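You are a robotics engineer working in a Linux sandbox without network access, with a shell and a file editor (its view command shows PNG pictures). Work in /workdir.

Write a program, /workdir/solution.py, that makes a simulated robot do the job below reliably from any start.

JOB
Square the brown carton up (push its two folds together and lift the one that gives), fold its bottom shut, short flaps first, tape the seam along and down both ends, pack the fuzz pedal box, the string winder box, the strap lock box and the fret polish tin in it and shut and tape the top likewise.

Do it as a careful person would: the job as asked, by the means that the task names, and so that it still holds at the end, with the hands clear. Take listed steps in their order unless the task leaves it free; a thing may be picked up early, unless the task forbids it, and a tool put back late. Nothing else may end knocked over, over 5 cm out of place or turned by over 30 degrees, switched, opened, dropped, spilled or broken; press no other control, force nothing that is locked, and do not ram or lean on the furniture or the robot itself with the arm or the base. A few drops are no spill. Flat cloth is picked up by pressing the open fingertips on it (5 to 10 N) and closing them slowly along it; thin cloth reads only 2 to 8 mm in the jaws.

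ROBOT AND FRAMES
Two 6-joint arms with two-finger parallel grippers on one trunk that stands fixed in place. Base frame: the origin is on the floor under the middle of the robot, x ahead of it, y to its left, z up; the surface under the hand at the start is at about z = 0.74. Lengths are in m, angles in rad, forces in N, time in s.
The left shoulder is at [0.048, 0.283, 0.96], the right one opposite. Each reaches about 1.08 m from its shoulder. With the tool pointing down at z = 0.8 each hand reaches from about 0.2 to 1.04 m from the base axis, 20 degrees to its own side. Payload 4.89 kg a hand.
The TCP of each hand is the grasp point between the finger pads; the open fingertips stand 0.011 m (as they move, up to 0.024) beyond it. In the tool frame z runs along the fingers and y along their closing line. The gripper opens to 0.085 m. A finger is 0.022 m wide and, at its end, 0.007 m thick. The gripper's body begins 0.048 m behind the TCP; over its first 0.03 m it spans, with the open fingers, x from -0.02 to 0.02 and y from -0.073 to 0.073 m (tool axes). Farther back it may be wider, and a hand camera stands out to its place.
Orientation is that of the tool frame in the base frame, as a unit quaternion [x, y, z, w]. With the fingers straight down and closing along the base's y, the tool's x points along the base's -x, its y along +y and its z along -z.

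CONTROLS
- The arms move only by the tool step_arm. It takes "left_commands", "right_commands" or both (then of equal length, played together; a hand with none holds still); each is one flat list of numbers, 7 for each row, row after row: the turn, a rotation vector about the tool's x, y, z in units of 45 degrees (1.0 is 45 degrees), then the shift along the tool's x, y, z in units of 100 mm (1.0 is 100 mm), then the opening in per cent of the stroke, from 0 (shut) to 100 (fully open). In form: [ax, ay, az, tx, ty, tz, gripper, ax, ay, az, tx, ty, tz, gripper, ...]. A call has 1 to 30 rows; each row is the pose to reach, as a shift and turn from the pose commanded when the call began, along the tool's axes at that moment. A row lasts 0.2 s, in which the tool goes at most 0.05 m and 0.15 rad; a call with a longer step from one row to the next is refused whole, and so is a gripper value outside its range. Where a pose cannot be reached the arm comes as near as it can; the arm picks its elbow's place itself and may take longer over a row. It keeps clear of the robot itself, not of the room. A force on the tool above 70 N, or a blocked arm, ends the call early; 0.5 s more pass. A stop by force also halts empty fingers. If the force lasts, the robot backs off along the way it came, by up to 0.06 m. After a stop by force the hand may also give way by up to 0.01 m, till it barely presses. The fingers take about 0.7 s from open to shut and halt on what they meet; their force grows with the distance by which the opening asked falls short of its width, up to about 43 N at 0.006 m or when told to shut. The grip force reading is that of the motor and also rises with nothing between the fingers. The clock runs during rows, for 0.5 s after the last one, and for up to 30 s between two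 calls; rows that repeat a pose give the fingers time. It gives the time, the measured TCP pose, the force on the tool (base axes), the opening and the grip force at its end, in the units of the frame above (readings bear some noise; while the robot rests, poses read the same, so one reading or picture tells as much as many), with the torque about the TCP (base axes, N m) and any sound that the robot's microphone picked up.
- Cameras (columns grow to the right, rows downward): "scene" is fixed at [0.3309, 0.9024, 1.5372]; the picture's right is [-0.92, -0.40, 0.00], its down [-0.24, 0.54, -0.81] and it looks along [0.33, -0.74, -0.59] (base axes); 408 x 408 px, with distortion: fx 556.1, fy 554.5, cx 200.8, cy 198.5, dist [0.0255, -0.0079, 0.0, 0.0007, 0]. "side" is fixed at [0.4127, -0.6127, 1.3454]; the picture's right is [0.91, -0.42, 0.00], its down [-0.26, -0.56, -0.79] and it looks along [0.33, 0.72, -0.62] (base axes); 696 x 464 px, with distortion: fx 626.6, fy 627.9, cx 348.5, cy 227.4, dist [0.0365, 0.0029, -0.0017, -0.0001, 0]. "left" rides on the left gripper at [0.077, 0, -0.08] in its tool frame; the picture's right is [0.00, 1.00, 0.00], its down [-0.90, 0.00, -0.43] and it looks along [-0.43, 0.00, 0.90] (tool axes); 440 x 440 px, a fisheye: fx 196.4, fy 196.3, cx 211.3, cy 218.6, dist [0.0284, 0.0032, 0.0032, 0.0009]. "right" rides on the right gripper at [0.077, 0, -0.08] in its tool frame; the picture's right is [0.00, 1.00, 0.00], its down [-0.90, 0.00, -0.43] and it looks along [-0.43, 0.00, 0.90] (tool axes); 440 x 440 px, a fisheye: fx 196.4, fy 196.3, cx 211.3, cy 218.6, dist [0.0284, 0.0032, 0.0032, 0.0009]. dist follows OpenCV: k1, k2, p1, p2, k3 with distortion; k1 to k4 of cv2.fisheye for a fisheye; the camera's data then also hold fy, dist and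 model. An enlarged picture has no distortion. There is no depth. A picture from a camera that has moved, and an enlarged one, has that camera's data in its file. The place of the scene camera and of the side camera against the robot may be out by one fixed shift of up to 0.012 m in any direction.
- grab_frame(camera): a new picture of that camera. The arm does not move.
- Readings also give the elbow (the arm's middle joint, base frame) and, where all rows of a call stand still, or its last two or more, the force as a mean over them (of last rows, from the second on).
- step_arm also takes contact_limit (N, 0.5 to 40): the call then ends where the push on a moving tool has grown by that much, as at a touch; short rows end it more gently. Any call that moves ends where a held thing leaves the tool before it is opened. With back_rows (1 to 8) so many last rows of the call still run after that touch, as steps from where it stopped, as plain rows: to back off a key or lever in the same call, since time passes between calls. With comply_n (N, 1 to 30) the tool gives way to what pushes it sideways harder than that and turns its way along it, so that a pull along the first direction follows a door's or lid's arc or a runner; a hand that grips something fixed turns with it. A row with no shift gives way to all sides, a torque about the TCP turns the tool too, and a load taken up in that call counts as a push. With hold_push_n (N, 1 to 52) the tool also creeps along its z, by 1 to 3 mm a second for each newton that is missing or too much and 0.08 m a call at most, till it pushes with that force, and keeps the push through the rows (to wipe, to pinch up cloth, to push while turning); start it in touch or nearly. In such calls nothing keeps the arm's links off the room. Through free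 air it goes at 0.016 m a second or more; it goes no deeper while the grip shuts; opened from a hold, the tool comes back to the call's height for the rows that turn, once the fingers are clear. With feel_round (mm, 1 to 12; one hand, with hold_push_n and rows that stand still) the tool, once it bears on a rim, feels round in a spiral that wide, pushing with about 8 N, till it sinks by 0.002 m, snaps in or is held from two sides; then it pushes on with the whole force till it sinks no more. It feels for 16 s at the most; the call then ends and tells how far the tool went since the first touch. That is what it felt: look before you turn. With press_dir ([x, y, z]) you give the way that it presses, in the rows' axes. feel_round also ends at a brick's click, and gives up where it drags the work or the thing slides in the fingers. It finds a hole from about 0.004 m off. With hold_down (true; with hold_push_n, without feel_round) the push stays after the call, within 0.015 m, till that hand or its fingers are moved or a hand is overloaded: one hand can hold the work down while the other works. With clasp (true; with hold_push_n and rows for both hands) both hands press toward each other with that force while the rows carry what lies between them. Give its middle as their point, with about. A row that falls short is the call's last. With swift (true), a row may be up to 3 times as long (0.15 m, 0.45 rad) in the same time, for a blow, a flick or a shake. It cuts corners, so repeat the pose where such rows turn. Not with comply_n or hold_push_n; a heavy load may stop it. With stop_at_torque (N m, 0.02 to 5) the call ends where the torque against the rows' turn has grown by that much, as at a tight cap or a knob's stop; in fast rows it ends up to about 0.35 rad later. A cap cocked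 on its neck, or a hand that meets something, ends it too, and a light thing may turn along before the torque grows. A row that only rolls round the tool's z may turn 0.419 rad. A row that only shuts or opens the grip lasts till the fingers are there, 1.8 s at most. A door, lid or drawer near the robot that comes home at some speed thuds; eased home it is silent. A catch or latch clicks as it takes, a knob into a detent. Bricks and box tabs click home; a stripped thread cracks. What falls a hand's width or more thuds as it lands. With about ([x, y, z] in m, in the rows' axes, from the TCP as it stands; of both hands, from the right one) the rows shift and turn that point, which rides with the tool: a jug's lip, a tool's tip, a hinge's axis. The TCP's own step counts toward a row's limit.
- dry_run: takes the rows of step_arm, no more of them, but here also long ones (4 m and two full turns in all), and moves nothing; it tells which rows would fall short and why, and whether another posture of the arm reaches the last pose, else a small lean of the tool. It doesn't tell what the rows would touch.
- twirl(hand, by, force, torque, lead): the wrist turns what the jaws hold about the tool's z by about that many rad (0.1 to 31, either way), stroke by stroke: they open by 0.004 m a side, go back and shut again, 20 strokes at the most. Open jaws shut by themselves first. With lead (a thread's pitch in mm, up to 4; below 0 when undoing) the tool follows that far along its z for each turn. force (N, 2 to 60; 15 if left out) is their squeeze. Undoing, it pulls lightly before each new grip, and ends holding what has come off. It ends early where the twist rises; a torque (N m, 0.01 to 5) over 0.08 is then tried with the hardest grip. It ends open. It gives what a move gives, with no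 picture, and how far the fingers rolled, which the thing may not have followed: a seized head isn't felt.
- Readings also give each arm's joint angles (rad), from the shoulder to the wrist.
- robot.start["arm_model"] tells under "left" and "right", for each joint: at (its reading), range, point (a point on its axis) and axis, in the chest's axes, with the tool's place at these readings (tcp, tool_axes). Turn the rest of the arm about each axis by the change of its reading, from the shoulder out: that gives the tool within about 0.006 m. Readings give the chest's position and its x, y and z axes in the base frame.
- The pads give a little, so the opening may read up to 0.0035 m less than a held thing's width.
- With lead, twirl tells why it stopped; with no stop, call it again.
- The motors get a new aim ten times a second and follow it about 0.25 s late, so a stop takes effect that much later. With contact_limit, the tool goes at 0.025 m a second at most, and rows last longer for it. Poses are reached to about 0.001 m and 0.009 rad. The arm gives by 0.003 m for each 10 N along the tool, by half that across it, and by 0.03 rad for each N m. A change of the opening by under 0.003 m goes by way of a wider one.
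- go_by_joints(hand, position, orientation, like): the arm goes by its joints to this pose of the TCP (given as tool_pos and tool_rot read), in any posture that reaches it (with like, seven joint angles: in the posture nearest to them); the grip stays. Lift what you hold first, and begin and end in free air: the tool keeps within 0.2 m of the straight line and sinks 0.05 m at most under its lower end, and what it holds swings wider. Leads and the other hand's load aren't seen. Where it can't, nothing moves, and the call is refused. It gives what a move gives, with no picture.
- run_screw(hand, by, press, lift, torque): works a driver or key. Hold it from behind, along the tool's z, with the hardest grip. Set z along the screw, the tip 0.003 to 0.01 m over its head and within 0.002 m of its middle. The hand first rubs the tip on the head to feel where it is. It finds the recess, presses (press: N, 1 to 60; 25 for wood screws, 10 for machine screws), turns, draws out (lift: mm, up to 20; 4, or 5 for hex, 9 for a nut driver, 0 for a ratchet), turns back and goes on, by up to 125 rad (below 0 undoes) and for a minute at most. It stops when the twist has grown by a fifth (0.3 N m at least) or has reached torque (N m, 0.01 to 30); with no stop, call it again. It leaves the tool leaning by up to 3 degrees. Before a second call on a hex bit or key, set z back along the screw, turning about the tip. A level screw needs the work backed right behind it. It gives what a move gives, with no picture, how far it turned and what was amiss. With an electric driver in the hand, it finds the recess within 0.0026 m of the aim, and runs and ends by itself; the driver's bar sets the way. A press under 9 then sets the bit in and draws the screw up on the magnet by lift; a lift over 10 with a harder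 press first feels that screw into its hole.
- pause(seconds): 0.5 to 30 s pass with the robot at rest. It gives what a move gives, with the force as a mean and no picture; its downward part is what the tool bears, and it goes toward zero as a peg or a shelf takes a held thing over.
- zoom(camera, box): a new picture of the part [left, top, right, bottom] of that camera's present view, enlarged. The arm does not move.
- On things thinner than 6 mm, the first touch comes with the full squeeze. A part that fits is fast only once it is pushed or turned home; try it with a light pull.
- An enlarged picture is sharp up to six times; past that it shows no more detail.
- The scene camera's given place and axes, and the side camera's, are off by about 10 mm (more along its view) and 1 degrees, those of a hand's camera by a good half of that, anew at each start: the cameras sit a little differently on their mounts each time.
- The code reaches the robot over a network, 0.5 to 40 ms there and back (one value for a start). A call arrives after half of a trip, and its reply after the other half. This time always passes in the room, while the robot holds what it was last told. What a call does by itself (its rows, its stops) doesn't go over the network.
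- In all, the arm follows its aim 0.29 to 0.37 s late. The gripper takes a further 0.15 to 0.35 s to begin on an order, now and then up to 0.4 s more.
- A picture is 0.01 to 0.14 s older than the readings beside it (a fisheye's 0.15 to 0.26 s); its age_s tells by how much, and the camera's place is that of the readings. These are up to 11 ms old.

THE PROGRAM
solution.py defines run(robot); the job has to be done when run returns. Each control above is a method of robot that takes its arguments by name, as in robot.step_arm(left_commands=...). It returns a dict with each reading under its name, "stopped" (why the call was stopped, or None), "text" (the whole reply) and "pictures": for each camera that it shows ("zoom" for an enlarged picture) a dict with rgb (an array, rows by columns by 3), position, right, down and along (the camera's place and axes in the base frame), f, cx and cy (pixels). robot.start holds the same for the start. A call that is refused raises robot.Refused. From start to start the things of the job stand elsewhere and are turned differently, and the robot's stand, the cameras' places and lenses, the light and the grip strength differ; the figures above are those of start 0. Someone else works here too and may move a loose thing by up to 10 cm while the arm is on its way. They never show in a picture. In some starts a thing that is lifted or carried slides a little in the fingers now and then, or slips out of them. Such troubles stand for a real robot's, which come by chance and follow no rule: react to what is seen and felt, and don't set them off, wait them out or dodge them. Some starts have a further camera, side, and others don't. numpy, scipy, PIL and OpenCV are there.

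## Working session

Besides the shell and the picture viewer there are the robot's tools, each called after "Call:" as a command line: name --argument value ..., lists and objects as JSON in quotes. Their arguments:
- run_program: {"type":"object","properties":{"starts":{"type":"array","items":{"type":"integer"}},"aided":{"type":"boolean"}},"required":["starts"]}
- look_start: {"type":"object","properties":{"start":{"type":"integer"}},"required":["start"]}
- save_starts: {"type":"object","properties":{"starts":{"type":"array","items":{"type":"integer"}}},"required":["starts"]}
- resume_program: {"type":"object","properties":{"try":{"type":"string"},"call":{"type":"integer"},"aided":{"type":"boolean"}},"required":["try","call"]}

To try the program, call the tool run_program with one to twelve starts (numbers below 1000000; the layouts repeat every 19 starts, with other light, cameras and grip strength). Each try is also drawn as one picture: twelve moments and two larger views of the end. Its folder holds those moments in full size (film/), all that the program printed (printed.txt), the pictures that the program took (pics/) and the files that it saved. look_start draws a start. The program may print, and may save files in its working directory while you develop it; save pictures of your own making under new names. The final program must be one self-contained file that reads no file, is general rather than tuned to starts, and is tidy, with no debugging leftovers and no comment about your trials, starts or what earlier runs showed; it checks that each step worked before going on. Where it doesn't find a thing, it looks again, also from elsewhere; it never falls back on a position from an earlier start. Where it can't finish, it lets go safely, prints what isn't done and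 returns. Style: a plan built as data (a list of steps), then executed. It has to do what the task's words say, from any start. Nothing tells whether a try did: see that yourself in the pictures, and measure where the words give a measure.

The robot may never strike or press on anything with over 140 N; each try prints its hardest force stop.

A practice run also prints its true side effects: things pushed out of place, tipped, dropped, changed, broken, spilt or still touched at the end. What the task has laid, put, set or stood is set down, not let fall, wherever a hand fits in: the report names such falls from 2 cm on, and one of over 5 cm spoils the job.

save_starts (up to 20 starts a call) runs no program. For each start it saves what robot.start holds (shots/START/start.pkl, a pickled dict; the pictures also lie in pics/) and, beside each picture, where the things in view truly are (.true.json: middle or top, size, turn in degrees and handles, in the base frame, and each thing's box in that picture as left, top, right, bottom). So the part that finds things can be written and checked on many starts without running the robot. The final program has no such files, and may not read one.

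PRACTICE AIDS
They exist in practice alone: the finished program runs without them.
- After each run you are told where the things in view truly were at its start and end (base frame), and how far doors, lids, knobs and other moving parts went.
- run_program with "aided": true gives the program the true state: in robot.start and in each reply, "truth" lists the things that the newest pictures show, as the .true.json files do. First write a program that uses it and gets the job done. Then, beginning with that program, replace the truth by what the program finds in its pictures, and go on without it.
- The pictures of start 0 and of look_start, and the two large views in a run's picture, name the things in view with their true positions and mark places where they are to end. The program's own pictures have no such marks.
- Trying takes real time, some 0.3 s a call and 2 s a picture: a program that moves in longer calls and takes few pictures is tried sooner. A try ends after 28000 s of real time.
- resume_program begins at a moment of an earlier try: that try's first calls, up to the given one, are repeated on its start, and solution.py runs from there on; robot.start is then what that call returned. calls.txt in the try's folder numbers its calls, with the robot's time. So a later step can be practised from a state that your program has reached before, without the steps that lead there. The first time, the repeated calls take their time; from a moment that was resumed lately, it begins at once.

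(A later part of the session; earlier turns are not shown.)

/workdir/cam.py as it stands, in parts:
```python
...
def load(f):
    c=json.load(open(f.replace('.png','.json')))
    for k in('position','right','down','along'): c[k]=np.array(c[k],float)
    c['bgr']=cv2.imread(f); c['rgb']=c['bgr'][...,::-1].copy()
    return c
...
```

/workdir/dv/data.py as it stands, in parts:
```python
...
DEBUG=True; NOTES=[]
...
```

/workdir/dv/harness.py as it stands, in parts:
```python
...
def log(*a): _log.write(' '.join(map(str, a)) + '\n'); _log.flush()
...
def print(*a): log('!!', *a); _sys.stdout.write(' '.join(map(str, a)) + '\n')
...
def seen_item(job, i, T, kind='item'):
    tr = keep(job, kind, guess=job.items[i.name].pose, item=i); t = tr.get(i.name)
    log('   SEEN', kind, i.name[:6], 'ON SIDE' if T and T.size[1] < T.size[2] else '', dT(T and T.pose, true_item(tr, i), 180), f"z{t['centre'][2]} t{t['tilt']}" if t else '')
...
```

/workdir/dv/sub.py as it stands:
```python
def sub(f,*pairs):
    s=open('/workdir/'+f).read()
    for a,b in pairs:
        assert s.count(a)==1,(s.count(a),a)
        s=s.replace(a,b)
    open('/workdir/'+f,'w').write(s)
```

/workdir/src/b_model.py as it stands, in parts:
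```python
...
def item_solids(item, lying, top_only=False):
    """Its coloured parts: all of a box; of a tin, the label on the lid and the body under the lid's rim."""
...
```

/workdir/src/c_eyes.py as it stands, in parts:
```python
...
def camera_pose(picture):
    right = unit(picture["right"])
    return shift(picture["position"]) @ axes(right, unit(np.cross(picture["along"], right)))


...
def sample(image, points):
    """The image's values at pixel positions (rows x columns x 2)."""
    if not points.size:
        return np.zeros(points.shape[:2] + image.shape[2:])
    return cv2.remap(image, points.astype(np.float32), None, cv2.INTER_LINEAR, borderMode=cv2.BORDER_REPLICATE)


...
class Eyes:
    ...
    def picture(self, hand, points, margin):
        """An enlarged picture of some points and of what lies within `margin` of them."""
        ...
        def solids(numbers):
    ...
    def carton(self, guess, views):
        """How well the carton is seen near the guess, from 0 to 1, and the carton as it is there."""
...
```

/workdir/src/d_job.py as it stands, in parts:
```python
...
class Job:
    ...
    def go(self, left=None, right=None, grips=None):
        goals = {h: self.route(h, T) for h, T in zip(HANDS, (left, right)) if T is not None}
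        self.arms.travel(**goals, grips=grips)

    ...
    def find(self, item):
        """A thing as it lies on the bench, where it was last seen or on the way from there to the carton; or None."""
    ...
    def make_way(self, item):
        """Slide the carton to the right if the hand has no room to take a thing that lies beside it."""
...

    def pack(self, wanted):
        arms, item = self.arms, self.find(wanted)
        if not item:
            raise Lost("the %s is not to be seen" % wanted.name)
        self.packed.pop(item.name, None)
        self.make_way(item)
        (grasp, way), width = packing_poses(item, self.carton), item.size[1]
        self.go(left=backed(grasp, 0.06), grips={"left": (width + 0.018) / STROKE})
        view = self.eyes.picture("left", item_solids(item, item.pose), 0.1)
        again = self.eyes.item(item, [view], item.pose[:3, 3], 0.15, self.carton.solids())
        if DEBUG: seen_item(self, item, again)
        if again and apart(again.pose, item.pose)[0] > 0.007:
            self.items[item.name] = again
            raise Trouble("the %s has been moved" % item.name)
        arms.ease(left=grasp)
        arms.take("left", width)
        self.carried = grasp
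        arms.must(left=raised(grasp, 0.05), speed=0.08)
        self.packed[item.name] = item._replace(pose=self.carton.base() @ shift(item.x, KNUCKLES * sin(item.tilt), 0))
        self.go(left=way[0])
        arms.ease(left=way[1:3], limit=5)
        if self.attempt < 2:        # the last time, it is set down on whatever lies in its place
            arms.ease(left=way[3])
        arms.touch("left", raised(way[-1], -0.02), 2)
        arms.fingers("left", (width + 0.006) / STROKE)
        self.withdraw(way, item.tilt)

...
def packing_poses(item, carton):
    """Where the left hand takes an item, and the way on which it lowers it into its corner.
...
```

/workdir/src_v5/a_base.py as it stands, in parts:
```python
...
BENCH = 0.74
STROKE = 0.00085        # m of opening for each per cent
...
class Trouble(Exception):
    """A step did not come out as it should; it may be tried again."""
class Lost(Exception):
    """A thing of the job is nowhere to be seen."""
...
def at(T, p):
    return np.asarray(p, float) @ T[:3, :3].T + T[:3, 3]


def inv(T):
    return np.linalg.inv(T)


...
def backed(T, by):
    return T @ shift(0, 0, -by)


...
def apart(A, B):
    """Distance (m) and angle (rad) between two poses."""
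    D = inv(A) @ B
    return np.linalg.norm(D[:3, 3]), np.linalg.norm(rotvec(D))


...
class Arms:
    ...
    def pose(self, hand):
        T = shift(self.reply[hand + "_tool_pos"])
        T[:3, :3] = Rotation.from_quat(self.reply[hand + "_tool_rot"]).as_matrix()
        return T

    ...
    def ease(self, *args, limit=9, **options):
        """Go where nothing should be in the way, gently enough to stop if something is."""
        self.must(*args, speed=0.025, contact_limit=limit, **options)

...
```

```bash
cd /workdir && for r in runs/069_* runs/063_*; do echo -n "${r#runs/}: "; grep -A2 "pack:55[0-9] " $r/log.txt | grep -E "spot" | awk '{printf "%s ", $2}'; echo; done; cat > /tmp/ex.py <<'E'
import pickle,glob,numpy as np,sys
for f in sorted(glob.glob('/workdir/shots/*/start.pkl'),key=lambda f:int(f.split('/')[-2])):
    s=int(f.split('/')[-2])
    if s<int(sys.argv[1]): continue
    d=pickle.load(open(f,'rb')); o=[]
    for h in('left','right'):
        im=d['pictures'][h]['rgb'].astype(float)+4; c=im[60:230,110:330].reshape(-1,3); l=np.log(c)
        lit=l[:,1]>np.median(l[:,1])-.5; w=l[:,0]-l[:,2]; gr=lit&(np.abs(w-np.percentile(w[lit],25))<.1)
        import cv2
        g=im[...,1].astype(np.float32); hp=g-cv2.GaussianBlur(g,(0,0),1.5); grain=np.median(np.abs(hp[60:230,110:330].ravel()[gr]))
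        o.append('%+.2f %+.2f g%3.0f n%.1f'%(np.median((l[:,0]-l[:,1])[gr]),np.median((l[:,2]-l[:,1])[gr]),np.median(c[gr,1]),grain))
    print(s,s%19,' | '.join(o))
E
python3 /tmp/ex.py 1200
```

```text
069_start570: 0.92 0.93 0.84 0.42 
069_start572: 0.81 0.82 0.91 0.77 0.87 0.49 
069_start575: 0.80 0.90 0.90 0.64 0.71 
069_start578: 0.83 0.90 0.91 0.59 
069_start579: 
069_start580: 0.95 0.93 0.87 0.51 
069_start581: 0.94 0.90 0.90 0.53 0.35 
069_start583: 0.93 0.90 0.93 0.42 
069_start584: 0.90 0.00 0.90 0.90 0.51 
069_start585: 0.96 0.89 0.89 0.70 
069_start586: 0.67 0.96 0.94 0.86 0.51 
069_start588: 0.95 0.93 0.89 0.00 
063_start381: 
063_start383: 
063_start384: 
063_start386: 
063_start387: 
063_start390: 
063_start392: 
063_start393: 
063_start394: 
063_start397: 
1200 3 -0.09 -0.16 g123 n0.8 | +0.07 -0.07 g179 n1.3
1201 4 -0.12 -0.15 g128 n0.9 | +0.03 -0.04 g142 n1.4
1202 5 -0.03 -0.23 g122 n0.7 | +0.07 -0.11 g149 n1.6
1203 6 -0.11 -0.13 g130 n0.7 | +0.15 -0.13 g 43 n1.7
1204 7 -0.08 -0.13 g124 n0.8 | +0.13 -0.12 g 30 n1.1
1205 8 -0.10 -0.16 g118 n0.7 | +0.14 -0.17 g 36 n1.2
1206 9 -0.10 -0.17 g118 n0.8 | +0.06 -0.09 g157 n1.3
1207 10 -0.09 -0.16 g135 n0.8 | +0.04 -0.05 g159 n0.8
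1208 11 -0.06 -0.14 g126 n0.8 | +0.26 -0.13 g 38 n2.5
1209 12 -0.11 -0.11 g155 n0.8 | +0.12 -0.09 g 39 n1.6
1210 13 -0.08 -0.13 g151 n0.8 | +0.15 -0.11 g 36 n1.6
1211 14 -0.08 -0.14 g150 n0.9 | +0.15 -0.12 g 33 n1.1
1212 15 -0.11 -0.14 g118 n0.7 | +0.03 -0.01 g160 n0.8
1213 16 -0.05 -0.22 g118 n0.8 | +0.07 -0.10 g158 n0.7
1214 17 -0.07 -0.19 g121 n0.7 | +0.17 -0.18 g 30 n1.2
1215 18 -0.10 -0.15 g131 n0.7 | +0.15 -0.14 g 32 n1.3
1216 0 -0.09 -0.16 g121 n0.7 | +0.07 -0.08 g 67 n1.8
1217 1 -0.07 -0.18 g129 n0.8 | +0.15 -0.15 g 36 n1.4
1218 2 -0.07 -0.14 g134 n0.9 | +0.04 +0.00 g159 n1.2
1219 3 -0.07 -0.21 g157 n0.8 | +0.03 -0.03 g170 n1.0
```

```bash
cd /workdir && python3 - <<'E'
exec(open('/workdir/dv/sub.py').read())
sub('src/d_job.py',('''    def pack(self, wanted):
        arms, item = self.arms, self.find(wanted)
        if not item:
            raise Lost("the %s is not to be seen" % wanted.name)
        self.packed.pop(item.name, None)
        self.make_way(item)
        (grasp, way), width = packing_poses(item, self.carton), item.size[1]
        self.go(left=backed(grasp, 0.06), grips={"left": (width + 0.018) / STROKE})
        view = self.eyes.picture("left", item_solids(item, item.pose), 0.1)
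        again = self.eyes.item(item, [view], item.pose[:3, 3], 0.15, self.carton.solids())
        if DEBUG: seen_item(self, item, again)
        if again and apart(again.pose, item.pose)[0] > 0.007:
            self.items[item.name] = again
            raise Trouble("the %s has been moved" % item.name)
        arms.ease(left=grasp)
''','''    def approach(self, wanted):
        """Bring the open left hand over a thing, and anew if it has been moved meanwhile. The fingers may hide the tin."""
        for k in range(3):
            item = self.find(wanted)
            if not item:
                raise Lost("the %s is not to be seen" % wanted.name)
            self.make_way(item)
            grasp, way = packing_poses(item, self.carton)
            self.go(left=backed(grasp, 0.06), grips={"left": (item.size[1] + 0.018) / STROKE})
            view = self.eyes.picture("left", item_solids(item, item.pose), 0.1)
            again = self.eyes.item(item, [view], item.pose[:3, 3], 0.15, self.carton.solids())
            if DEBUG: seen_item(self, item, again)
            still_there = apart(again.pose, item.pose)[0] < 0.007 if again else item.round or k > 0
            if still_there:
                return item, grasp, way
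            self.items[item.name] = again or item
        raise Trouble("the %s is not where it was seen" % wanted.name)

    def pack(self, wanted):
        self.packed.pop(wanted.name, None)
        item, grasp, way = self.approach(wanted)
        arms, width = self.arms, item.size[1]
        arms.ease(left=grasp)
'''))
E
cat > /tmp/ex.py <<'E'
exec(open('/workdir/dv/data.py').read())
REG=np.array([(x, y, BENCH) for x in np.arange(0.62, 0.9, 0.005) for y in np.arange(-0.5, 0.15, 0.005)])
for f in sorted(glob.glob('/workdir/shots/*/start.pkl'),key=lambda f:int(f.split('/')[-2])):
    s=int(f.split('/')[-2])
    if s<int(sys.argv[1]): continue
    d=pickle.load(open(f,'rb')); o=[]
    for h in('left','right'):
        P=d['pictures'][h]; p=at(inv(camera_pose(P)),REG); off=np.hypot(p[:,0],p[:,1])[:,None]; th=np.arctan2(off,p[:,2:]); th=th*(1+.0284*th**2)
        px=np.array([P['cx'],P['cy']])+P['f']*th*p[:,:2]/off; ok=((px>5)&(px<435)).all(1)&(th[:,0]<1.0)
        im=P['rgb'].astype(np.float32)
        if ok.sum()<100: o.append('-'); continue
        l=np.log(sample(cv2.GaussianBlur(im,(0,0),1),px[ok][None])[0]+4); r,g,b=l.T
        lit=(g>np.log(70)); gr=lit&(np.abs(r-b-np.percentile((r-b)[lit],20))<.1)
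        hp=im[...,1]-cv2.GaussianBlur(im[...,1],(0,0),1.5); grain=np.median(np.abs(sample(hp,np.round(px[ok])[None])[0][gr]))
        lap=np.percentile(np.abs(hp),99.5)/np.median(np.exp(g[gr]))*100
        o.append('%+.2f %+.2f g%3.0f n%.1f sh%.0f'%(np.median((r-g)[gr]),np.median((b-g)[gr]),np.exp(np.median(g[gr])),grain,lap))
    print(s,s%19,' | '.join(o))
E
python3 /tmp/ex.py 1200
```

```text
1200 3 +0.03 -0.04 g150 n1.1 sh20 | +0.07 -0.07 g183 n1.1 sh24
1201 4 +0.01 -0.04 g175 n3.1 sh33 | +0.03 -0.04 g171 n1.5 sh26
1202 5 +0.09 -0.11 g139 n2.0 sh26 | +0.06 -0.11 g170 n1.2 sh26
1203 6 +0.02 -0.01 g178 n1.6 sh26 | +0.04 -0.04 g205 n1.3 sh20
1204 7 +0.05 -0.02 g155 n1.8 sh25 | +0.02 -0.02 g180 n1.0 sh17
1205 8 +0.03 -0.04 g153 n1.5 sh26 | +0.03 -0.06 g197 n0.9 sh19
1206 9 +0.01 -0.05 g144 n1.1 sh35 | +0.06 -0.08 g159 n1.0 sh23
1207 10 +0.03 -0.04 g183 n2.0 sh23 | +0.04 -0.05 g161 n1.5 sh33
1208 11 +0.06 -0.03 g157 n1.1 sh24 | +0.16 -0.07 g166 n1.1 sh26
1209 12 +0.02 -0.00 g198 n1.1 sh21 | +0.01 -0.00 g202 n1.4 sh26
1210 13 +0.04 -0.02 g192 n1.2 sh21 | +0.03 -0.01 g205 n1.3 sh33
1211 14 +0.05 -0.03 g190 n1.6 sh22 | +0.03 -0.02 g180 n0.8 sh15
1212 15 +0.02 -0.02 g145 n1.6 sh31 | +0.03 -0.01 g157 n1.5 sh20
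1213 16 +0.07 -0.10 g148 n1.7 sh29 | +0.07 -0.09 g163 n0.9 sh37
1214 17 +0.05 -0.07 g153 n1.3 sh18 | +0.04 -0.07 g167 n1.6 sh24
1215 18 +0.03 -0.03 g178 n3.3 sh31 | +0.04 -0.04 g170 n0.9 sh28
1216 0 +0.03 -0.04 g159 n1.1 sh21 | +0.05 -0.05 g173 n0.8 sh24
1217 1 +0.06 -0.06 g168 n1.3 sh27 | +0.03 -0.04 g201 n1.3 sh26
1218 2 +0.05 -0.04 g169 n1.0 sh29 | +0.04 -0.00 g164 n0.7 sh27
1219 3 +0.05 -0.10 g189 n1.9 sh19 | +0.04 -0.03 g171 n1.0 sh30
```

Call:
save_starts --starts '[1220,1221,1222,1223,1224,1225,1226,1227,1228,1229,1230,1231,1232,1233,1234,1235,1236,1237,1238,1239]'

```text
shots/1220: start.pkl, pics/000_scene.true.json, pics/000_right.true.json, pics/000_left.true.json, pics/000_side.true.json
shots/1221: start.pkl, pics/000_scene.true.json, pics/000_right.true.json, pics/000_left.true.json, pics/000_side.true.json
shots/1222: start.pkl, pics/000_scene.true.json, pics/000_right.true.json, pics/000_left.true.json, pics/000_side.true.json
shots/1223: start.pkl, pics/000_scene.true.json, pics/000_right.true.json, pics/000_left.true.json, pics/000_side.true.json
shots/1224: start.pkl, pics/000_scene.true.json, pics/000_right.true.json, pics/000_left.true.json, pics/000_side.true.json
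shots/1225: start.pkl, pics/000_scene.true.json, pics/000_right.true.json, pics/000_left.true.json, pics/000_side.true.json
shots/1226: start.pkl, pics/000_scene.true.json, pics/000_right.true.json, pics/000_left.true.json, pics/000_side.true.json
shots/1227: start.pkl, pics/000_scene.true.json, pics/000_right.true.json, pics/000_left.true.json, pics/000_side.true.json
shots/1228: start.pkl, pics/000_scene.true.json, pics/000_right.true.json, pics/000_left.true.json, pics/000_side.true.json
shots/1229: start.pkl, pics/000_scene.true.json, pics/000_right.true.json, pics/000_left.true.json, pics/000_side.true.json
shots/1230: start.pkl, pics/000_scene.true.json, pics/000_right.true.json, pics/000_left.true.json, pics/000_side.true.json
shots/1231: start.pkl, pics/000_scene.true.json, pics/000_right.true.json, pics/000_left.true.json, pics/000_side.true.json
shots/1232: start.pkl, pics/000_scene.true.json, pics/000_right.true.json, pics/000_left.true.json, pics/000_side.true.json
shots/1233: start.pkl, pics/000_scene.true.json, pics/000_right.true.json, pics/000_left.true.json, pics/000_side.true.json
shots/1234: start.pkl, pics/000_scene.true.json, pics/000_right.true.json, pics/000_left.true.json, pics/000_side.true.json
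shots/1235: start.pkl, pics/000_scene.true.json, pics/000_right.true.json, pics/000_left.true.json, pics/000_side.true.json
shots/1236: start.pkl, pics/000_scene.true.json, pics/000_right.true.json, pics/000_left.true.json, pics/000_side.true.json
shots/1237: start.pkl, pics/000_scene.true.json, pics/000_right.true.json, pics/000_left.true.json, pics/000_side.true.json
shots/1238: start.pkl, pics/000_scene.true.json, pics/000_right.true.json, pics/000_left.true.json, pics/000_side.true.json
shots/1239: start.pkl, pics/000_scene.true.json, pics/000_right.true.json, pics/000_left.true.json, pics/000_side.true.json
```

Call:
save_starts --starts '[1240,1241,1242,1243,1244,1245,1246,1247,1248,1249,1250,1251,1252,1253,1254,1255,1256,1257,1258,1259]'

```text
shots/1240: start.pkl, pics/000_scene.true.json, pics/000_right.true.json, pics/000_left.true.json, pics/000_side.true.json
shots/1241: start.pkl, pics/000_scene.true.json, pics/000_right.true.json, pics/000_left.true.json, pics/000_side.true.json
shots/1242: start.pkl, pics/000_scene.true.json, pics/000_right.true.json, pics/000_left.true.json, pics/000_side.true.json
shots/1243: start.pkl, pics/000_scene.true.json, pics/000_right.true.json, pics/000_left.true.json, pics/000_side.true.json
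shots/1244: start.pkl, pics/000_scene.true.json, pics/000_right.true.json, pics/000_left.true.json, pics/000_side.true.json
shots/1245: start.pkl, pics/000_scene.true.json, pics/000_right.true.json, pics/000_left.true.json, pics/000_side.true.json
shots/1246: start.pkl, pics/000_scene.true.json, pics/000_right.true.json, pics/000_left.true.json, pics/000_side.true.json
shots/1247: start.pkl, pics/000_scene.true.json, pics/000_right.true.json, pics/000_left.true.json, pics/000_side.true.json
shots/1248: start.pkl, pics/000_scene.true.json, pics/000_right.true.json, pics/000_left.true.json, pics/000_side.true.json
shots/1249: start.pkl, pics/000_scene.true.json, pics/000_right.true.json, pics/000_left.true.json, pics/000_side.true.json
shots/1250: start.pkl, pics/000_scene.true.json, pics/000_right.true.json, pics/000_left.true.json, pics/000_side.true.json
shots/1251: start.pkl, pics/000_scene.true.json, pics/000_right.true.json, pics/000_left.true.json, pics/000_side.true.json
shots/1252: start.pkl, pics/000_scene.true.json, pics/000_right.true.json, pics/000_left.true.json, pics/000_side.true.json
shots/1253: start.pkl, pics/000_scene.true.json, pics/000_right.true.json, pics/000_left.true.json, pics/000_side.true.json
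shots/1254: start.pkl, pics/000_scene.true.json, pics/000_right.true.json, pics/000_left.true.json, pics/000_side.true.json
shots/1255: start.pkl, pics/000_scene.true.json, pics/000_right.true.json, pics/000_left.true.json, pics/000_side.true.json
shots/1256: start.pkl, pics/000_scene.true.json, pics/000_right.true.json, pics/000_left.true.json, pics/000_side.true.json
shots/1257: start.pkl, pics/000_scene.true.json, pics/000_right.true.json, pics/000_left.true.json, pics/000_side.true.json
shots/1258: start.pkl, pics/000_scene.true.json, pics/000_right.true.json, pics/000_left.true.json, pics/000_side.true.json
shots/1259: start.pkl, pics/000_scene.true.json, pics/000_right.true.json, pics/000_left.true.json, pics/000_side.true.json
```

```bash
cd /workdir && python3 /tmp/ex.py 1220
```

```text
1220 4 +0.05 -0.05 g149 n1.6 sh29 | +0.04 -0.05 g161 n1.4 sh20
1221 5 +0.05 -0.09 g152 n1.9 sh22 | +0.05 -0.10 g148 n0.9 sh24
1222 6 +0.03 -0.05 g194 n1.7 sh21 | +0.08 -0.09 g192 n1.6 sh32
1223 7 +0.06 -0.06 g162 n2.7 sh35 | +0.05 -0.05 g148 n0.9 sh36
1224 8 +0.09 -0.10 g153 n0.9 sh30 | +0.03 -0.08 g178 n1.6 sh37
1225 9 +0.01 -0.02 g154 n1.1 sh35 | +0.04 -0.03 g146 n0.8 sh25
1226 10 -0.05 +0.03 g176 n1.7 sh32 | +0.03 -0.00 g177 n1.8 sh33
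1227 11 +0.02 -0.01 g140 n1.1 sh37 | +0.01 -0.00 g154 n0.9 sh28
1228 12 -0.01 -0.03 g169 n1.1 sh25 | +0.03 -0.04 g162 n1.0 sh21
1229 13 +0.04 -0.02 g188 n1.0 sh24 | +0.01 -0.00 g183 n0.8 sh21
1230 14 +0.04 -0.03 g167 n1.8 sh27 | +0.06 -0.04 g189 n1.0 sh22
1231 15 +0.04 -0.07 g152 n1.2 sh36 | +0.05 -0.08 g126 n1.0 sh30
1232 16 +0.09 -0.08 g204 n1.6 sh19 | +0.03 -0.06 g181 n1.2 sh25
1233 17 +0.04 -0.04 g170 n1.4 sh26 | +0.09 -0.07 g146 n1.2 sh23
1234 18 +0.04 -0.05 g175 n2.7 sh19 | -0.01 -0.01 g206 n1.0 sh15
1235 0 +0.12 -0.13 g138 n10.1 sh41 | +0.04 -0.04 g184 n1.0 sh21
1236 1 +0.01 +0.01 g184 n4.4 sh18 | +0.04 -0.00 g203 n1.0 sh18
1237 2 +0.07 -0.07 g217 n1.2 sh20 | +0.10 -0.08 g184 n0.9 sh22
1238 3 +0.05 -0.06 g149 n1.6 sh32 | +0.07 -0.08 g175 n1.1 sh36
1239 4 +0.05 -0.04 g151 n1.7 sh26 | +0.07 -0.03 g157 n1.0 sh20
1240 5 +0.05 -0.09 g182 n1.5 sh38 | +0.04 -0.09 g195 n1.3 sh26
1241 6 +0.04 -0.09 g125 n1.3 sh17 | +0.06 -0.07 g162 n1.0 sh24
1242 7 +0.10 -0.12 g155 n2.5 sh40 | +0.05 -0.04 g145 n0.8 sh25
1243 8 +0.07 -0.08 g164 n1.2 sh16 | +0.08 -0.08 g184 n1.0 sh25
1244 9 +0.07 -0.10 g169 n1.3 sh15 | +0.04 -0.07 g178 n1.1 sh23
1245 10 +0.04 -0.06 g163 n1.7 sh29 | +0.03 -0.03 g179 n1.9 sh34
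1246 11 +0.00 -0.03 g174 n1.5 sh24 | +0.03 -0.06 g177 n0.9 sh20
1247 12 +0.00 -0.01 g166 n1.2 sh24 | +0.03 -0.01 g205 n1.3 sh17
1248 13 +0.05 -0.05 g152 n1.1 sh21 | +0.07 -0.09 g175 n0.8 sh18
1249 14 +0.07 -0.06 g185 n1.6 sh25 | +0.02 -0.03 g210 n4.2 sh12
1250 15 +0.11 -0.12 g153 n1.6 sh28 | +0.05 -0.04 g158 n1.6 sh37
1251 16 +0.04 -0.03 g137 n1.2 sh23 | +0.03 -0.02 g179 n0.8 sh17
1252 17 +0.04 -0.02 g186 n2.0 sh23 | +0.00 -0.00 g189 n2.4 sh30
1253 18 +0.02 -0.02 g170 n1.5 sh15 | +0.01 -0.01 g190 n1.1 sh29
1254 0 +0.07 -0.06 g162 n2.2 sh22 | +0.05 -0.06 g174 n0.9 sh25
1255 1 +0.05 -0.07 g156 n1.6 sh25 | +0.05 -0.06 g181 n1.0 sh16
1256 2 +0.01 +0.03 g140 n0.8 sh27 | +0.02 +0.01 g167 n0.8 sh32
1257 3 +0.03 -0.02 g156 n1.4 sh33 | +0.04 -0.01 g159 n0.8 sh20
1258 4 +0.09 -0.08 g166 n2.3 sh30 | +0.08 -0.08 g164 n1.1 sh25
1259 5 +0.07 -0.09 g147 n2.2 sh31 | +0.06 -0.07 g138 n0.9 sh23
```

```bash
cd /workdir && ./mk >/dev/null && time python3 dv/mock.py all 2>&1 | tail -30
```

```text
   only partly in view strap lock box 0.875
calls 294 pics 68 time 1022.6000000000004
real	1m35.587s
user	1m32.264s
sys	0m0.417s
```

Call:
run_program --starts '[579,1208,1226,1231,1234,1235,1236,1237,1241,1249,1250,1258]' --aided true

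```text
start 579: the program ran to its end; ended at 1279 s after 428 calls; force stops 0; side effects: none; picture: runs/073_start579/film.png
truly, at the start (base frame, m): fuzz pedal box middle [0.708, 0.059, 0.761], turned 159.0 degrees; brown carton inside top [0.718, -0.13, 0.813], turned -90.0 degrees; string winder box middle [0.858, 0.059, 0.755], turned 167.0 degrees; strap lock box middle [0.644, 0.187, 0.753], turned 117.0 degrees; fret polish tin middle [0.834, 0.167, 0.755], turned 97.0 degrees; brown carton back bottom flap middle [0.677, -0.27, 0.751], turned to 0.0 degrees (shut 90.0, open 0.0); brown carton back wall middle [0.763, -0.27, 0.751], turned to 178.0 degrees (shut 90.0, open 0.0); brown carton front bottom flap middle [0.677, -0.13, 0.742], turned to 0.0 degrees (shut 90.0, open 0.0); brown carton left bottom flap middle [0.681, -0.1, 0.748], turned to 0.0 degrees (shut 90.0, open 0.0); brown carton left wall middle [0.763, -0.1, 0.748], turned to 2.0 degrees (shut 90.0, open 0.0); brown carton back top flap middle [0.849, -0.27, 0.751], turned to 0.0 degrees (shut 90.0, open 0.0); bass knob middle [0.596, 0.255, 0.749], turned -90.0 degrees; brown carton front top flap middle [0.849, -0.13, 0.742], turned to 0.0 degrees (shut 90.0, open 0.0); bass knob middle [0.652, 0.31, 0.749], turned -90.0 degrees; bridge saddle middle [0.54, 0.255, 0.749], turned -90.0 degrees; bridge thumb nut middle [0.596, 0.31, 0.75], turned -90.0 degrees
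truly, at the end (base frame, m): brown carton middle [0.711, -0.239, 0.792], turned 163.0 degrees; fuzz pedal box middle [0.782, -0.141, 0.768], turned 163.0 degrees; brown carton inside top [0.733, -0.171, 0.748], turned 163.0 degrees; string winder box middle [0.76, -0.211, 0.762], turned 164.0 degrees; strap lock box middle [0.664, -0.197, 0.76], turned 163.0 degrees; fret polish tin middle [0.689, -0.134, 0.762], turned 70.0 degrees; brown carton front top flap middle [0.722, -0.205, 0.843], turned to 90.2 degrees (shut 90.0, open 0.0); brown carton back top flap middle [0.738, -0.134, 0.843], turned to 90.3 degrees (shut 90.0, open 0.0); brown carton right top flap middle [0.667, -0.148, 0.839], turned to 89.9 degrees (shut 90.0, open 0.0); brown carton left top flap middle [0.793, -0.191, 0.839], turned to 89.9 degrees (shut 90.0, open 0.0); brown carton back wall middle [0.748, -0.1, 0.792], turned to 92.6 degrees (shut 90.0, open 0.0); brown carton right wall middle [0.633, -0.139, 0.792], turned to 87.4 degrees (shut 90.0, open 0.0); brown carton left wall middle [0.827, -0.2, 0.792], turned to 87.4 degrees (shut 90.0, open 0.0); brown carton front bottom flap middle [0.722, -0.205, 0.742], turned to 90.0 degrees (shut 90.0, open 0.0); brown carton back bottom flap middle [0.738, -0.134, 0.742], turned to 90.0 degrees (shut 90.0, open 0.0); red tape gun middle [0.808, -0.473, 0.769], turned 6.0 degrees
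truly, parts that move: brown carton back bottom flap turns from 90 (shut) to 0 (open) degrees: 0 at the start, -1.4 to 90.3 on the way, 90 at the end; brown carton back wall turns from 90 (shut) to 0 (open) degrees: 178 at the start, 45.3 to 178 on the way, 92.6 at the end; brown carton front bottom flap turns from 90 (shut) to 0 (open) degrees: 0 at the start, 0 to 90.3 on the way, 90 at the end; brown carton left bottom flap turns from 90 (shut) to 0 (open) degrees: 0 at the start, 0 to 114 on the way, 89.7 at the end; brown carton left wall turns from 90 (shut) to 0 (open) degrees: 2 at the start, 2 to 134.7 on the way, 87.4 at the end; brown carton back top flap turns from 90 (shut) to 0 (open) degrees: 0 at the start, -2.1 to 90.3 on the way, 90.3 at the end; brown carton front top flap turns from 90 (shut) to 0 (open) degrees: 0 at the start, -1.6 to 90.3 on the way, 90.2 at the end; brown carton left top flap turns from 90 (shut) to 0 (open) degrees: 0 at the start, -0.7 to 115.6 on the way, 89.9 at the end
pack the fret polish tin: a move was cut short: stopped in row 28 (left hand): the force on the tool changed by as much as was asked; the commanded pose now lies on the row's line, as far along as the tool got
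The carton is packed, shut and taped.

start 1208: the program ran to its end; ended at 1116 s after 380 calls; force stops 0; side effects: none; picture: runs/073_start1208/film.png
truly, at the start (base frame, m): brown carton middle [0.763, -0.13, 0.742], turned -90.0 degrees; fuzz pedal box middle [0.7, 0.04, 0.761], turned 0.0 degrees; brown carton inside top [0.718, -0.13, 0.813], turned -90.0 degrees; string winder box middle [0.89, 0.11, 0.755], turned 7.0 degrees; strap lock box middle [0.647, 0.175, 0.753], turned 95.0 degrees; fret polish tin middle [0.768, 0.154, 0.755], turned 144.0 degrees; bass knob middle [0.652, 0.31, 0.749], turned -90.0 degrees; bass knob middle [0.596, 0.255, 0.749], turned -90.0 degrees; bridge thumb nut middle [0.596, 0.31, 0.75], turned -90.0 degrees; bass knob middle [0.652, 0.365, 0.749], turned -90.0 degrees; thumb rest middle [0.76, 0.335, 0.749], turned 0.0 degrees; bridge thumb nut middle [0.596, 0.365, 0.75], turned -90.0 degrees; bridge saddle middle [0.54, 0.255, 0.749], turned -90.0 degrees; bridge saddle middle [0.54, 0.31, 0.749], turned -90.0 degrees; bass knob middle [0.652, 0.42, 0.749], turned -90.0 degrees; control plate middle [0.78, 0.402, 0.752], turned 0.0 degrees
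truly, at the end (base frame, m): brown carton middle [0.723, -0.236, 0.792], turned 167.0 degrees; fuzz pedal box middle [0.783, -0.132, 0.768], turned -13.0 degrees; brown carton inside top [0.739, -0.166, 0.748], turned 167.0 degrees; string winder box middle [0.771, -0.205, 0.762], turned -13.0 degrees; strap lock box middle [0.674, -0.198, 0.76], turned -15.0 degrees; fret polish tin middle [0.697, -0.128, 0.762], turned 52.0 degrees; brown carton front top flap middle [0.731, -0.201, 0.843], turned to 90.2 degrees (shut 90.0, open 0.0); brown carton back top flap middle [0.742, -0.129, 0.843], turned to 90.3 degrees (shut 90.0, open 0.0); brown carton right top flap middle [0.672, -0.15, 0.839], turned to 89.9 degrees (shut 90.0, open 0.0); brown carton left top flap middle [0.801, -0.18, 0.839], turned to 89.9 degrees (shut 90.0, open 0.0); brown carton back wall middle [0.75, -0.094, 0.792], turned to 92.1 degrees (shut 90.0, open 0.0); brown carton right wall middle [0.637, -0.143, 0.792], turned to 87.9 degrees (shut 90.0, open 0.0); brown carton left wall middle [0.836, -0.187, 0.792], turned to 87.9 degrees (shut 90.0, open 0.0); brown carton front bottom flap middle [0.731, -0.201, 0.742], turned to 90.0 degrees (shut 90.0, open 0.0); brown carton back bottom flap middle [0.742, -0.129, 0.742], turned to 90.0 degrees (shut 90.0, open 0.0); red tape gun middle [0.808, -0.473, 0.769], turned 5.0 degrees
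truly, parts that move: brown carton back bottom flap turns from 90 (shut) to 0 (open) degrees: 0 at the start, -1.5 to 90.4 on the way, 90 at the end; brown carton right bottom flap turns from 90 (shut) to 0 (open) degrees: -0 at the start, -0 to 114.1 on the way, 89.7 at the end; brown carton back wall turns from 90 (shut) to 0 (open) degrees: 178 at the start, 45.7 to 178 on the way, 92.1 at the end; brown carton right wall turns from 90 (shut) to 0 (open) degrees: 2 at the start, 2 to 134.3 on the way, 87.9 at the end; brown carton left wall turns from 90 (shut) to 0 (open) degrees: 2 at the start, 2 to 134.3 on the way, 87.9 at the end; brown carton left top flap turns from 90 (shut) to 0 (open) degrees: 0 at the start, -0.2 to 118.1 on the way, 89.9 at the end; brown carton right top flap turns from 90 (shut) to 0 (open) degrees: -0 at the start, -0 to 119.2 on the way, 89.9 at the end; brown carton left bottom flap turns from 90 (shut) to 0 (open) degrees: 0 at the start, 0 to 115 on the way, 89.7 at the end
The carton is packed, shut and taped.

start 1226: the program ran to its end; ended at 1150 s after 381 calls; force stops 0; side effects: none; picture: runs/073_start1226/film.png
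truly, at the start (base frame, m): brown carton middle [0.713, -0.18, 0.742], turned -90.0 degrees; fuzz pedal box middle [0.65, -0.01, 0.761], turned 0.0 degrees; brown carton inside top [0.668, -0.18, 0.813], turned -90.0 degrees; string winder box middle [0.79, -0.01, 0.755], turned 0.0 degrees; strap lock box middle [0.639, 0.146, 0.753], turned -157.0 degrees; fret polish tin middle [0.819, 0.099, 0.755], turned 24.0 degrees; bass knob middle [0.546, 0.205, 0.749], turned -90.0 degrees; bridge saddle middle [0.49, 0.205, 0.749], turned -90.0 degrees; bridge thumb nut middle [0.546, 0.26, 0.75], turned -90.0 degrees; bass knob middle [0.602, 0.26, 0.749], turned -90.0 degrees; bridge saddle middle [0.49, 0.26, 0.749], turned -90.0 degrees; brown carton back bottom flap middle [0.627, -0.32, 0.751], turned to 0.0 degrees (shut 90.0, open 0.0); brown carton right bottom flap middle [0.631, -0.35, 0.744], turned to -0.0 degrees (shut 90.0, open 0.0); bridge thumb nut middle [0.546, 0.315, 0.75], turned -90.0 degrees; bass knob middle [0.602, 0.315, 0.749], turned -90.0 degrees; bridge saddle middle [0.49, 0.315, 0.749], turned -90.0 degrees
truly, at the end (base frame, m): brown carton middle [0.649, -0.255, 0.792], turned 159.0 degrees; fuzz pedal box middle [0.723, -0.162, 0.768], turned -21.0 degrees; brown carton inside top [0.674, -0.188, 0.748], turned 159.0 degrees; string winder box middle [0.699, -0.232, 0.762], turned -22.0 degrees; strap lock box middle [0.604, -0.211, 0.76], turned 159.0 degrees; fret polish tin middle [0.638, -0.148, 0.762], turned -16.0 degrees; brown carton front top flap middle [0.661, -0.222, 0.843], turned to 90.2 degrees (shut 90.0, open 0.0); brown carton back top flap middle [0.682, -0.152, 0.843], turned to 90.3 degrees (shut 90.0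, open 0.0); brown carton right top flap middle [0.611, -0.162, 0.839], turned to 90.0 degrees (shut 90.0, open 0.0); brown carton left top flap middle [0.733, -0.212, 0.839], turned to 90.0 degrees (shut 90.0, open 0.0); brown carton back wall middle [0.695, -0.119, 0.792], turned to 92.4 degrees (shut 90.0, open 0.0); brown carton right wall middle [0.577, -0.15, 0.792], turned to 87.6 degrees (shut 90.0, open 0.0); brown carton left wall middle [0.767, -0.224, 0.792], turned to 87.6 degrees (shut 90.0, open 0.0); brown carton front bottom flap middle [0.661, -0.222, 0.742], turned to 90.0 degrees (shut 90.0, open 0.0); brown carton back bottom flap middle [0.682, -0.152, 0.742], turned to 90.0 degrees (shut 90.0, open 0.0); brown carton left bottom flap middle [0.733, -0.212, 0.745], turned to 89.7 degrees (shut 90.0, open 0.0)
truly, parts that move: brown carton back bottom flap turns from 90 (shut) to 0 (open) degrees: 0 at the start, -1.5 to 90.3 on the way, 90 at the end; brown carton right bottom flap turns from 90 (shut) to 0 (open) degrees: -0 at the start, -0.1 to 112.7 on the way, 89.7 at the end; brown carton back wall turns from 90 (shut) to 0 (open) degrees: 178 at the start, 45.1 to 178 on the way, 92.4 at the end; brown carton right wall turns from 90 (shut) to 0 (open) degrees: 2 at the start, 2 to 134.9 on the way, 87.6 at the end; brown carton back top flap turns from 90 (shut) to 0 (open) degrees: 0 at the start, -1.1 to 90.4 on the way, 90.3 at the end; brown carton front bottom flap turns from 90 (shut) to 0 (open) degrees: 0 at the start, -0.4 to 90.3 on the way, 90 at the end; brown carton left wall turns from 90 (shut) to 0 (open) degrees: 2 at the start, 2 to 134.9 on the way, 87.6 at the end; brown carton left bottom flap turns from 90 (shut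) to 0 (open) degrees: 0 at the start, 0 to 113.9 on the way, 89.7 at the end
The carton is packed, shut and taped.

start 1231: the program ran to its end; ended at 1151 s after 383 calls; force stops 0; side effects: none; picture: runs/073_start1231/film.png
truly, at the start (base frame, m): brown carton middle [0.713, -0.18, 0.742], turned -90.0 degrees; fuzz pedal box middle [0.65, -0.01, 0.761], turned 0.0 degrees; brown carton inside top [0.668, -0.18, 0.813], turned -90.0 degrees; string winder box middle [0.861, 0.007, 0.755], turned -16.0 degrees; strap lock box middle [0.65, 0.058, 0.753], turned -174.0 degrees; fret polish tin middle [0.764, 0.097, 0.755], turned -132.0 degrees; brown carton back wall middle [0.713, -0.32, 0.751], turned to 178.0 degrees (shut 90.0, open 0.0); brown carton right wall middle [0.713, -0.35, 0.744], turned to 2.0 degrees (shut 90.0, open 0.0); brown carton back bottom flap middle [0.627, -0.32, 0.751], turned to 0.0 degrees (shut 90.0, open 0.0); brown carton right bottom flap middle [0.631, -0.35, 0.744], turned to -0.0 degrees (shut 90.0, open 0.0); brown carton back top flap middle [0.799, -0.32, 0.751], turned to 0.0 degrees (shut 90.0, open 0.0); red tape gun middle [0.759, -0.523, 0.769], turned 5.0 degrees; carton leaflet middle [0.95, -0.25, 0.873], turned -90.0 degrees; bass knob middle [0.546, 0.205, 0.749], turned -90.0 degrees; brown carton front bottom flap middle [0.627, -0.18, 0.742], turned to 0.0 degrees (shut 90.0, open 0.0); bridge saddle middle [0.49, 0.205, 0.749], turned -90.0 degrees
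truly, at the end (base frame, m): brown carton middle [0.654, -0.26, 0.792], turned 158.0 degrees; fuzz pedal box middle [0.73, -0.168, 0.768], turned -22.0 degrees; brown carton inside top [0.681, -0.193, 0.748], turned 158.0 degrees; string winder box middle [0.704, -0.237, 0.762], turned -22.0 degrees; strap lock box middle [0.61, -0.215, 0.76], turned 158.0 degrees; fret polish tin middle [0.646, -0.153, 0.762], turned -171.0 degrees; brown carton front top flap middle [0.667, -0.227, 0.843], turned to 90.2 degrees (shut 90.0, open 0.0); brown carton back top flap middle [0.689, -0.158, 0.843], turned to 90.3 degrees (shut 90.0, open 0.0); brown carton right top flap middle [0.617, -0.166, 0.839], turned to 89.9 degrees (shut 90.0, open 0.0); brown carton left top flap middle [0.739, -0.218, 0.839], turned to 89.9 degrees (shut 90.0, open 0.0); brown carton back wall middle [0.702, -0.125, 0.792], turned to 92.3 degrees (shut 90.0, open 0.0); brown carton right wall middle [0.584, -0.154, 0.792], turned to 87.7 degrees (shut 90.0, open 0.0); brown carton left wall middle [0.773, -0.23, 0.792], turned to 87.7 degrees (shut 90.0, open 0.0); brown carton front bottom flap middle [0.667, -0.227, 0.742], turned to 90.0 degrees (shut 90.0, open 0.0); brown carton right bottom flap middle [0.617, -0.166, 0.745], turned to 89.7 degrees (shut 90.0, open 0.0); brown carton back bottom flap middle [0.689, -0.158, 0.742], turned to 90.0 degrees (shut 90.0, open 0.0)
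truly, parts that move: brown carton back wall turns from 90 (shut) to 0 (open) degrees: 178 at the start, 45 to 178 on the way, 92.3 at the end; brown carton right wall turns from 90 (shut) to 0 (open) degrees: 2 at the start, 2 to 135 on the way, 87.7 at the end; brown carton back bottom flap turns from 90 (shut) to 0 (open) degrees: 0 at the start, -1.4 to 90.4 on the way, 90 at the end; brown carton right bottom flap turns from 90 (shut) to 0 (open) degrees: -0 at the start, -0.1 to 113.4 on the way, 89.7 at the end; brown carton back top flap turns from 90 (shut) to 0 (open) degrees: 0 at the start, -0.8 to 90.4 on the way, 90.3 at the end; brown carton front bottom flap turns from 90 (shut) to 0 (open) degrees: 0 at the start, 0 to 90.3 on the way, 90 at the end; brown carton left wall turns from 90 (shut) to 0 (open) degrees: 2 at the start, 2 to 135 on the way, 87.7 at the end; brown carton left bottom flap turns from 90 (shut) to 0 (open) degrees: 0 at the start, 0 to 115.2 on the way, 89.7 at the end
The carton is packed, shut and taped.

start 1234: the program ran to its end; ended at 1160 s after 376 calls; force stops 0; side effects: none; picture: runs/073_start1234/film.png
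truly, at the start (base frame, m): fuzz pedal box middle [0.745, 0.168, 0.761], turned 27.0 degrees; brown carton inside top [0.767, -0.043, 0.813], turned -96.0 degrees; string winder box middle [0.887, 0.132, 0.755], turned 3.0 degrees; strap lock box middle [0.734, 0.296, 0.753], turned -144.0 degrees; fret polish tin middle [0.912, 0.221, 0.755], turned -9.0 degrees; brown carton back bottom flap middle [0.71, -0.178, 0.751], turned to 0.0 degrees (shut 90.0, open 0.0); brown carton right bottom flap middle [0.711, -0.208, 0.744], turned to -0.0 degrees (shut 90.0, open 0.0); brown carton back wall middle [0.796, -0.187, 0.751], turned to 178.0 degrees (shut 90.0, open 0.0); brown carton front bottom flap middle [0.725, -0.038, 0.742], turned to 0.0 degrees (shut 90.0, open 0.0); bridge saddle middle [0.59, 0.355, 0.749], turned -90.0 degrees; brown carton right wall middle [0.793, -0.217, 0.744], turned to 2.0 degrees (shut 90.0, open 0.0); brown carton left bottom flap middle [0.733, -0.009, 0.748], turned to 0.0 degrees (shut 90.0, open 0.0); bridge saddle middle [0.59, 0.41, 0.749], turned -90.0 degrees; bass knob middle [0.646, 0.355, 0.749], turned -90.0 degrees; bridge thumb nut middle [0.646, 0.41, 0.75], turned -90.0 degrees; bridge saddle middle [0.59, 0.465, 0.749], turned -90.0 degrees
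truly, at the end (base frame, m): brown carton middle [0.755, -0.201, 0.792], turned 167.0 degrees; fuzz pedal box middle [0.813, -0.097, 0.768], turned -13.0 degrees; brown carton inside top [0.771, -0.131, 0.748], turned 167.0 degrees; string winder box middle [0.801, -0.17, 0.762], turned -12.0 degrees; strap lock box middle [0.705, -0.162, 0.76], turned 166.0 degrees; fret polish tin middle [0.727, -0.095, 0.762], turned 10.0 degrees; brown carton front top flap middle [0.763, -0.166, 0.843], turned to 90.2 degrees (shut 90.0, open 0.0); brown carton back top flap middle [0.773, -0.094, 0.843], turned to 90.3 degrees (shut 90.0, open 0.0); brown carton right top flap middle [0.704, -0.114, 0.839], turned to 90.0 degrees (shut 90.0, open 0.0); brown carton left top flap middle [0.832, -0.146, 0.839], turned to 90.0 degrees (shut 90.0, open 0.0); brown carton back wall middle [0.781, -0.059, 0.792], turned to 92.5 degrees (shut 90.0, open 0.0); brown carton right wall middle [0.668, -0.108, 0.792], turned to 87.5 degrees (shut 90.0, open 0.0); brown carton left wall middle [0.867, -0.152, 0.792], turned to 87.5 degrees (shut 90.0, open 0.0); red tape gun middle [0.849, -0.421, 0.769], turned 19.0 degrees; brown carton front bottom flap middle [0.763, -0.166, 0.742], turned to 90.0 degrees (shut 90.0, open 0.0); brown carton back bottom flap middle [0.773, -0.094, 0.742], turned to 90.0 degrees (shut 90.0, open 0.0)
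truly, parts that move: brown carton back bottom flap turns from 90 (shut) to 0 (open) degrees: 0 at the start, -1.4 to 90.4 on the way, 90 at the end; brown carton right bottom flap turns from 90 (shut) to 0 (open) degrees: -0 at the start, -0 to 113.9 on the way, 89.7 at the end; brown carton back wall turns from 90 (shut) to 0 (open) degrees: 178 at the start, 45 to 178 on the way, 92.5 at the end; brown carton front bottom flap turns from 90 (shut) to 0 (open) degrees: 0 at the start, 0 to 90.3 on the way, 90 at the end; brown carton right wall turns from 90 (shut) to 0 (open) degrees: 2 at the start, 2 to 135 on the way, 87.5 at the end; brown carton left bottom flap turns from 90 (shut) to 0 (open) degrees: 0 at the start, 0 to 115.1 on the way, 89.7 at the end; brown carton left wall turns from 90 (shut) to 0 (open) degrees: 2 at the start, 2 to 135 on the way, 87.5 at the end; brown carton right top flap turns from 90 (shut) to 0 (open) degrees: -0 at the start, -0 to 120.3 on the way, 90 at the end
The carton is packed, shut and taped.

start 1235: the program ran to its end; ended at 1133 s after 379 calls; force stops 0; side effects: none; picture: runs/073_start1235/film.png
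truly, at the start (base frame, m): brown carton middle [0.763, -0.03, 0.742], turned -90.0 degrees; fuzz pedal box middle [0.68, 0.146, 0.761], turned -159.0 degrees; brown carton inside top [0.718, -0.03, 0.813], turned -90.0 degrees; string winder box middle [0.904, 0.191, 0.755], turned -164.0 degrees; strap lock box middle [0.656, 0.241, 0.753], turned -92.0 degrees; fret polish tin middle [0.8, 0.198, 0.755], turned -60.0 degrees; bridge saddle middle [0.54, 0.355, 0.749], turned -90.0 degrees; bass knob middle [0.596, 0.355, 0.749], turned -90.0 degrees; bridge thumb nut middle [0.596, 0.41, 0.75], turned -90.0 degrees; bridge saddle middle [0.54, 0.41, 0.749], turned -90.0 degrees; bass knob middle [0.652, 0.41, 0.749], turned -90.0 degrees; bridge thumb nut middle [0.596, 0.465, 0.75], turned -90.0 degrees; bridge saddle middle [0.54, 0.465, 0.749], turned -90.0 degrees; brown carton back bottom flap middle [0.677, -0.17, 0.751], turned to 0.0 degrees (shut 90.0, open 0.0); bass knob middle [0.652, 0.465, 0.749], turned -90.0 degrees; brown carton right bottom flap middle [0.681, -0.2, 0.744], turned to -0.0 degrees (shut 90.0, open 0.0)
truly, at the end (base frame, m): brown carton middle [0.709, -0.143, 0.792], turned 168.0 degrees; fuzz pedal box middle [0.769, -0.039, 0.768], turned 167.0 degrees; brown carton inside top [0.724, -0.072, 0.748], turned 168.0 degrees; string winder box middle [0.755, -0.112, 0.762], turned 167.0 degrees; strap lock box middle [0.656, -0.105, 0.76], turned 167.0 degrees; fret polish tin middle [0.686, -0.038, 0.762], turned -99.0 degrees; brown carton front top flap middle [0.717, -0.108, 0.843], turned to 90.2 degrees (shut 90.0, open 0.0); brown carton back top flap middle [0.726, -0.036, 0.843], turned to 90.3 degrees (shut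 90.0, open 0.0); brown carton right top flap middle [0.657, -0.056, 0.839], turned to 89.9 degrees (shut 90.0, open 0.0); brown carton left top flap middle [0.786, -0.087, 0.839], turned to 89.9 degrees (shut 90.0, open 0.0); brown carton back wall middle [0.734, -0.001, 0.792], turned to 92.6 degrees (shut 90.0, open 0.0); brown carton right wall middle [0.622, -0.05, 0.792], turned to 87.4 degrees (shut 90.0, open 0.0); brown carton left wall middle [0.821, -0.094, 0.792], turned to 87.4 degrees (shut 90.0, open 0.0); brown carton front bottom flap middle [0.717, -0.108, 0.742], turned to 90.0 degrees (shut 90.0, open 0.0); brown carton back bottom flap middle [0.726, -0.036, 0.742], turned to 90.0 degrees (shut 90.0, open 0.0); red tape gun middle [0.808, -0.373, 0.769], turned 5.0 degrees
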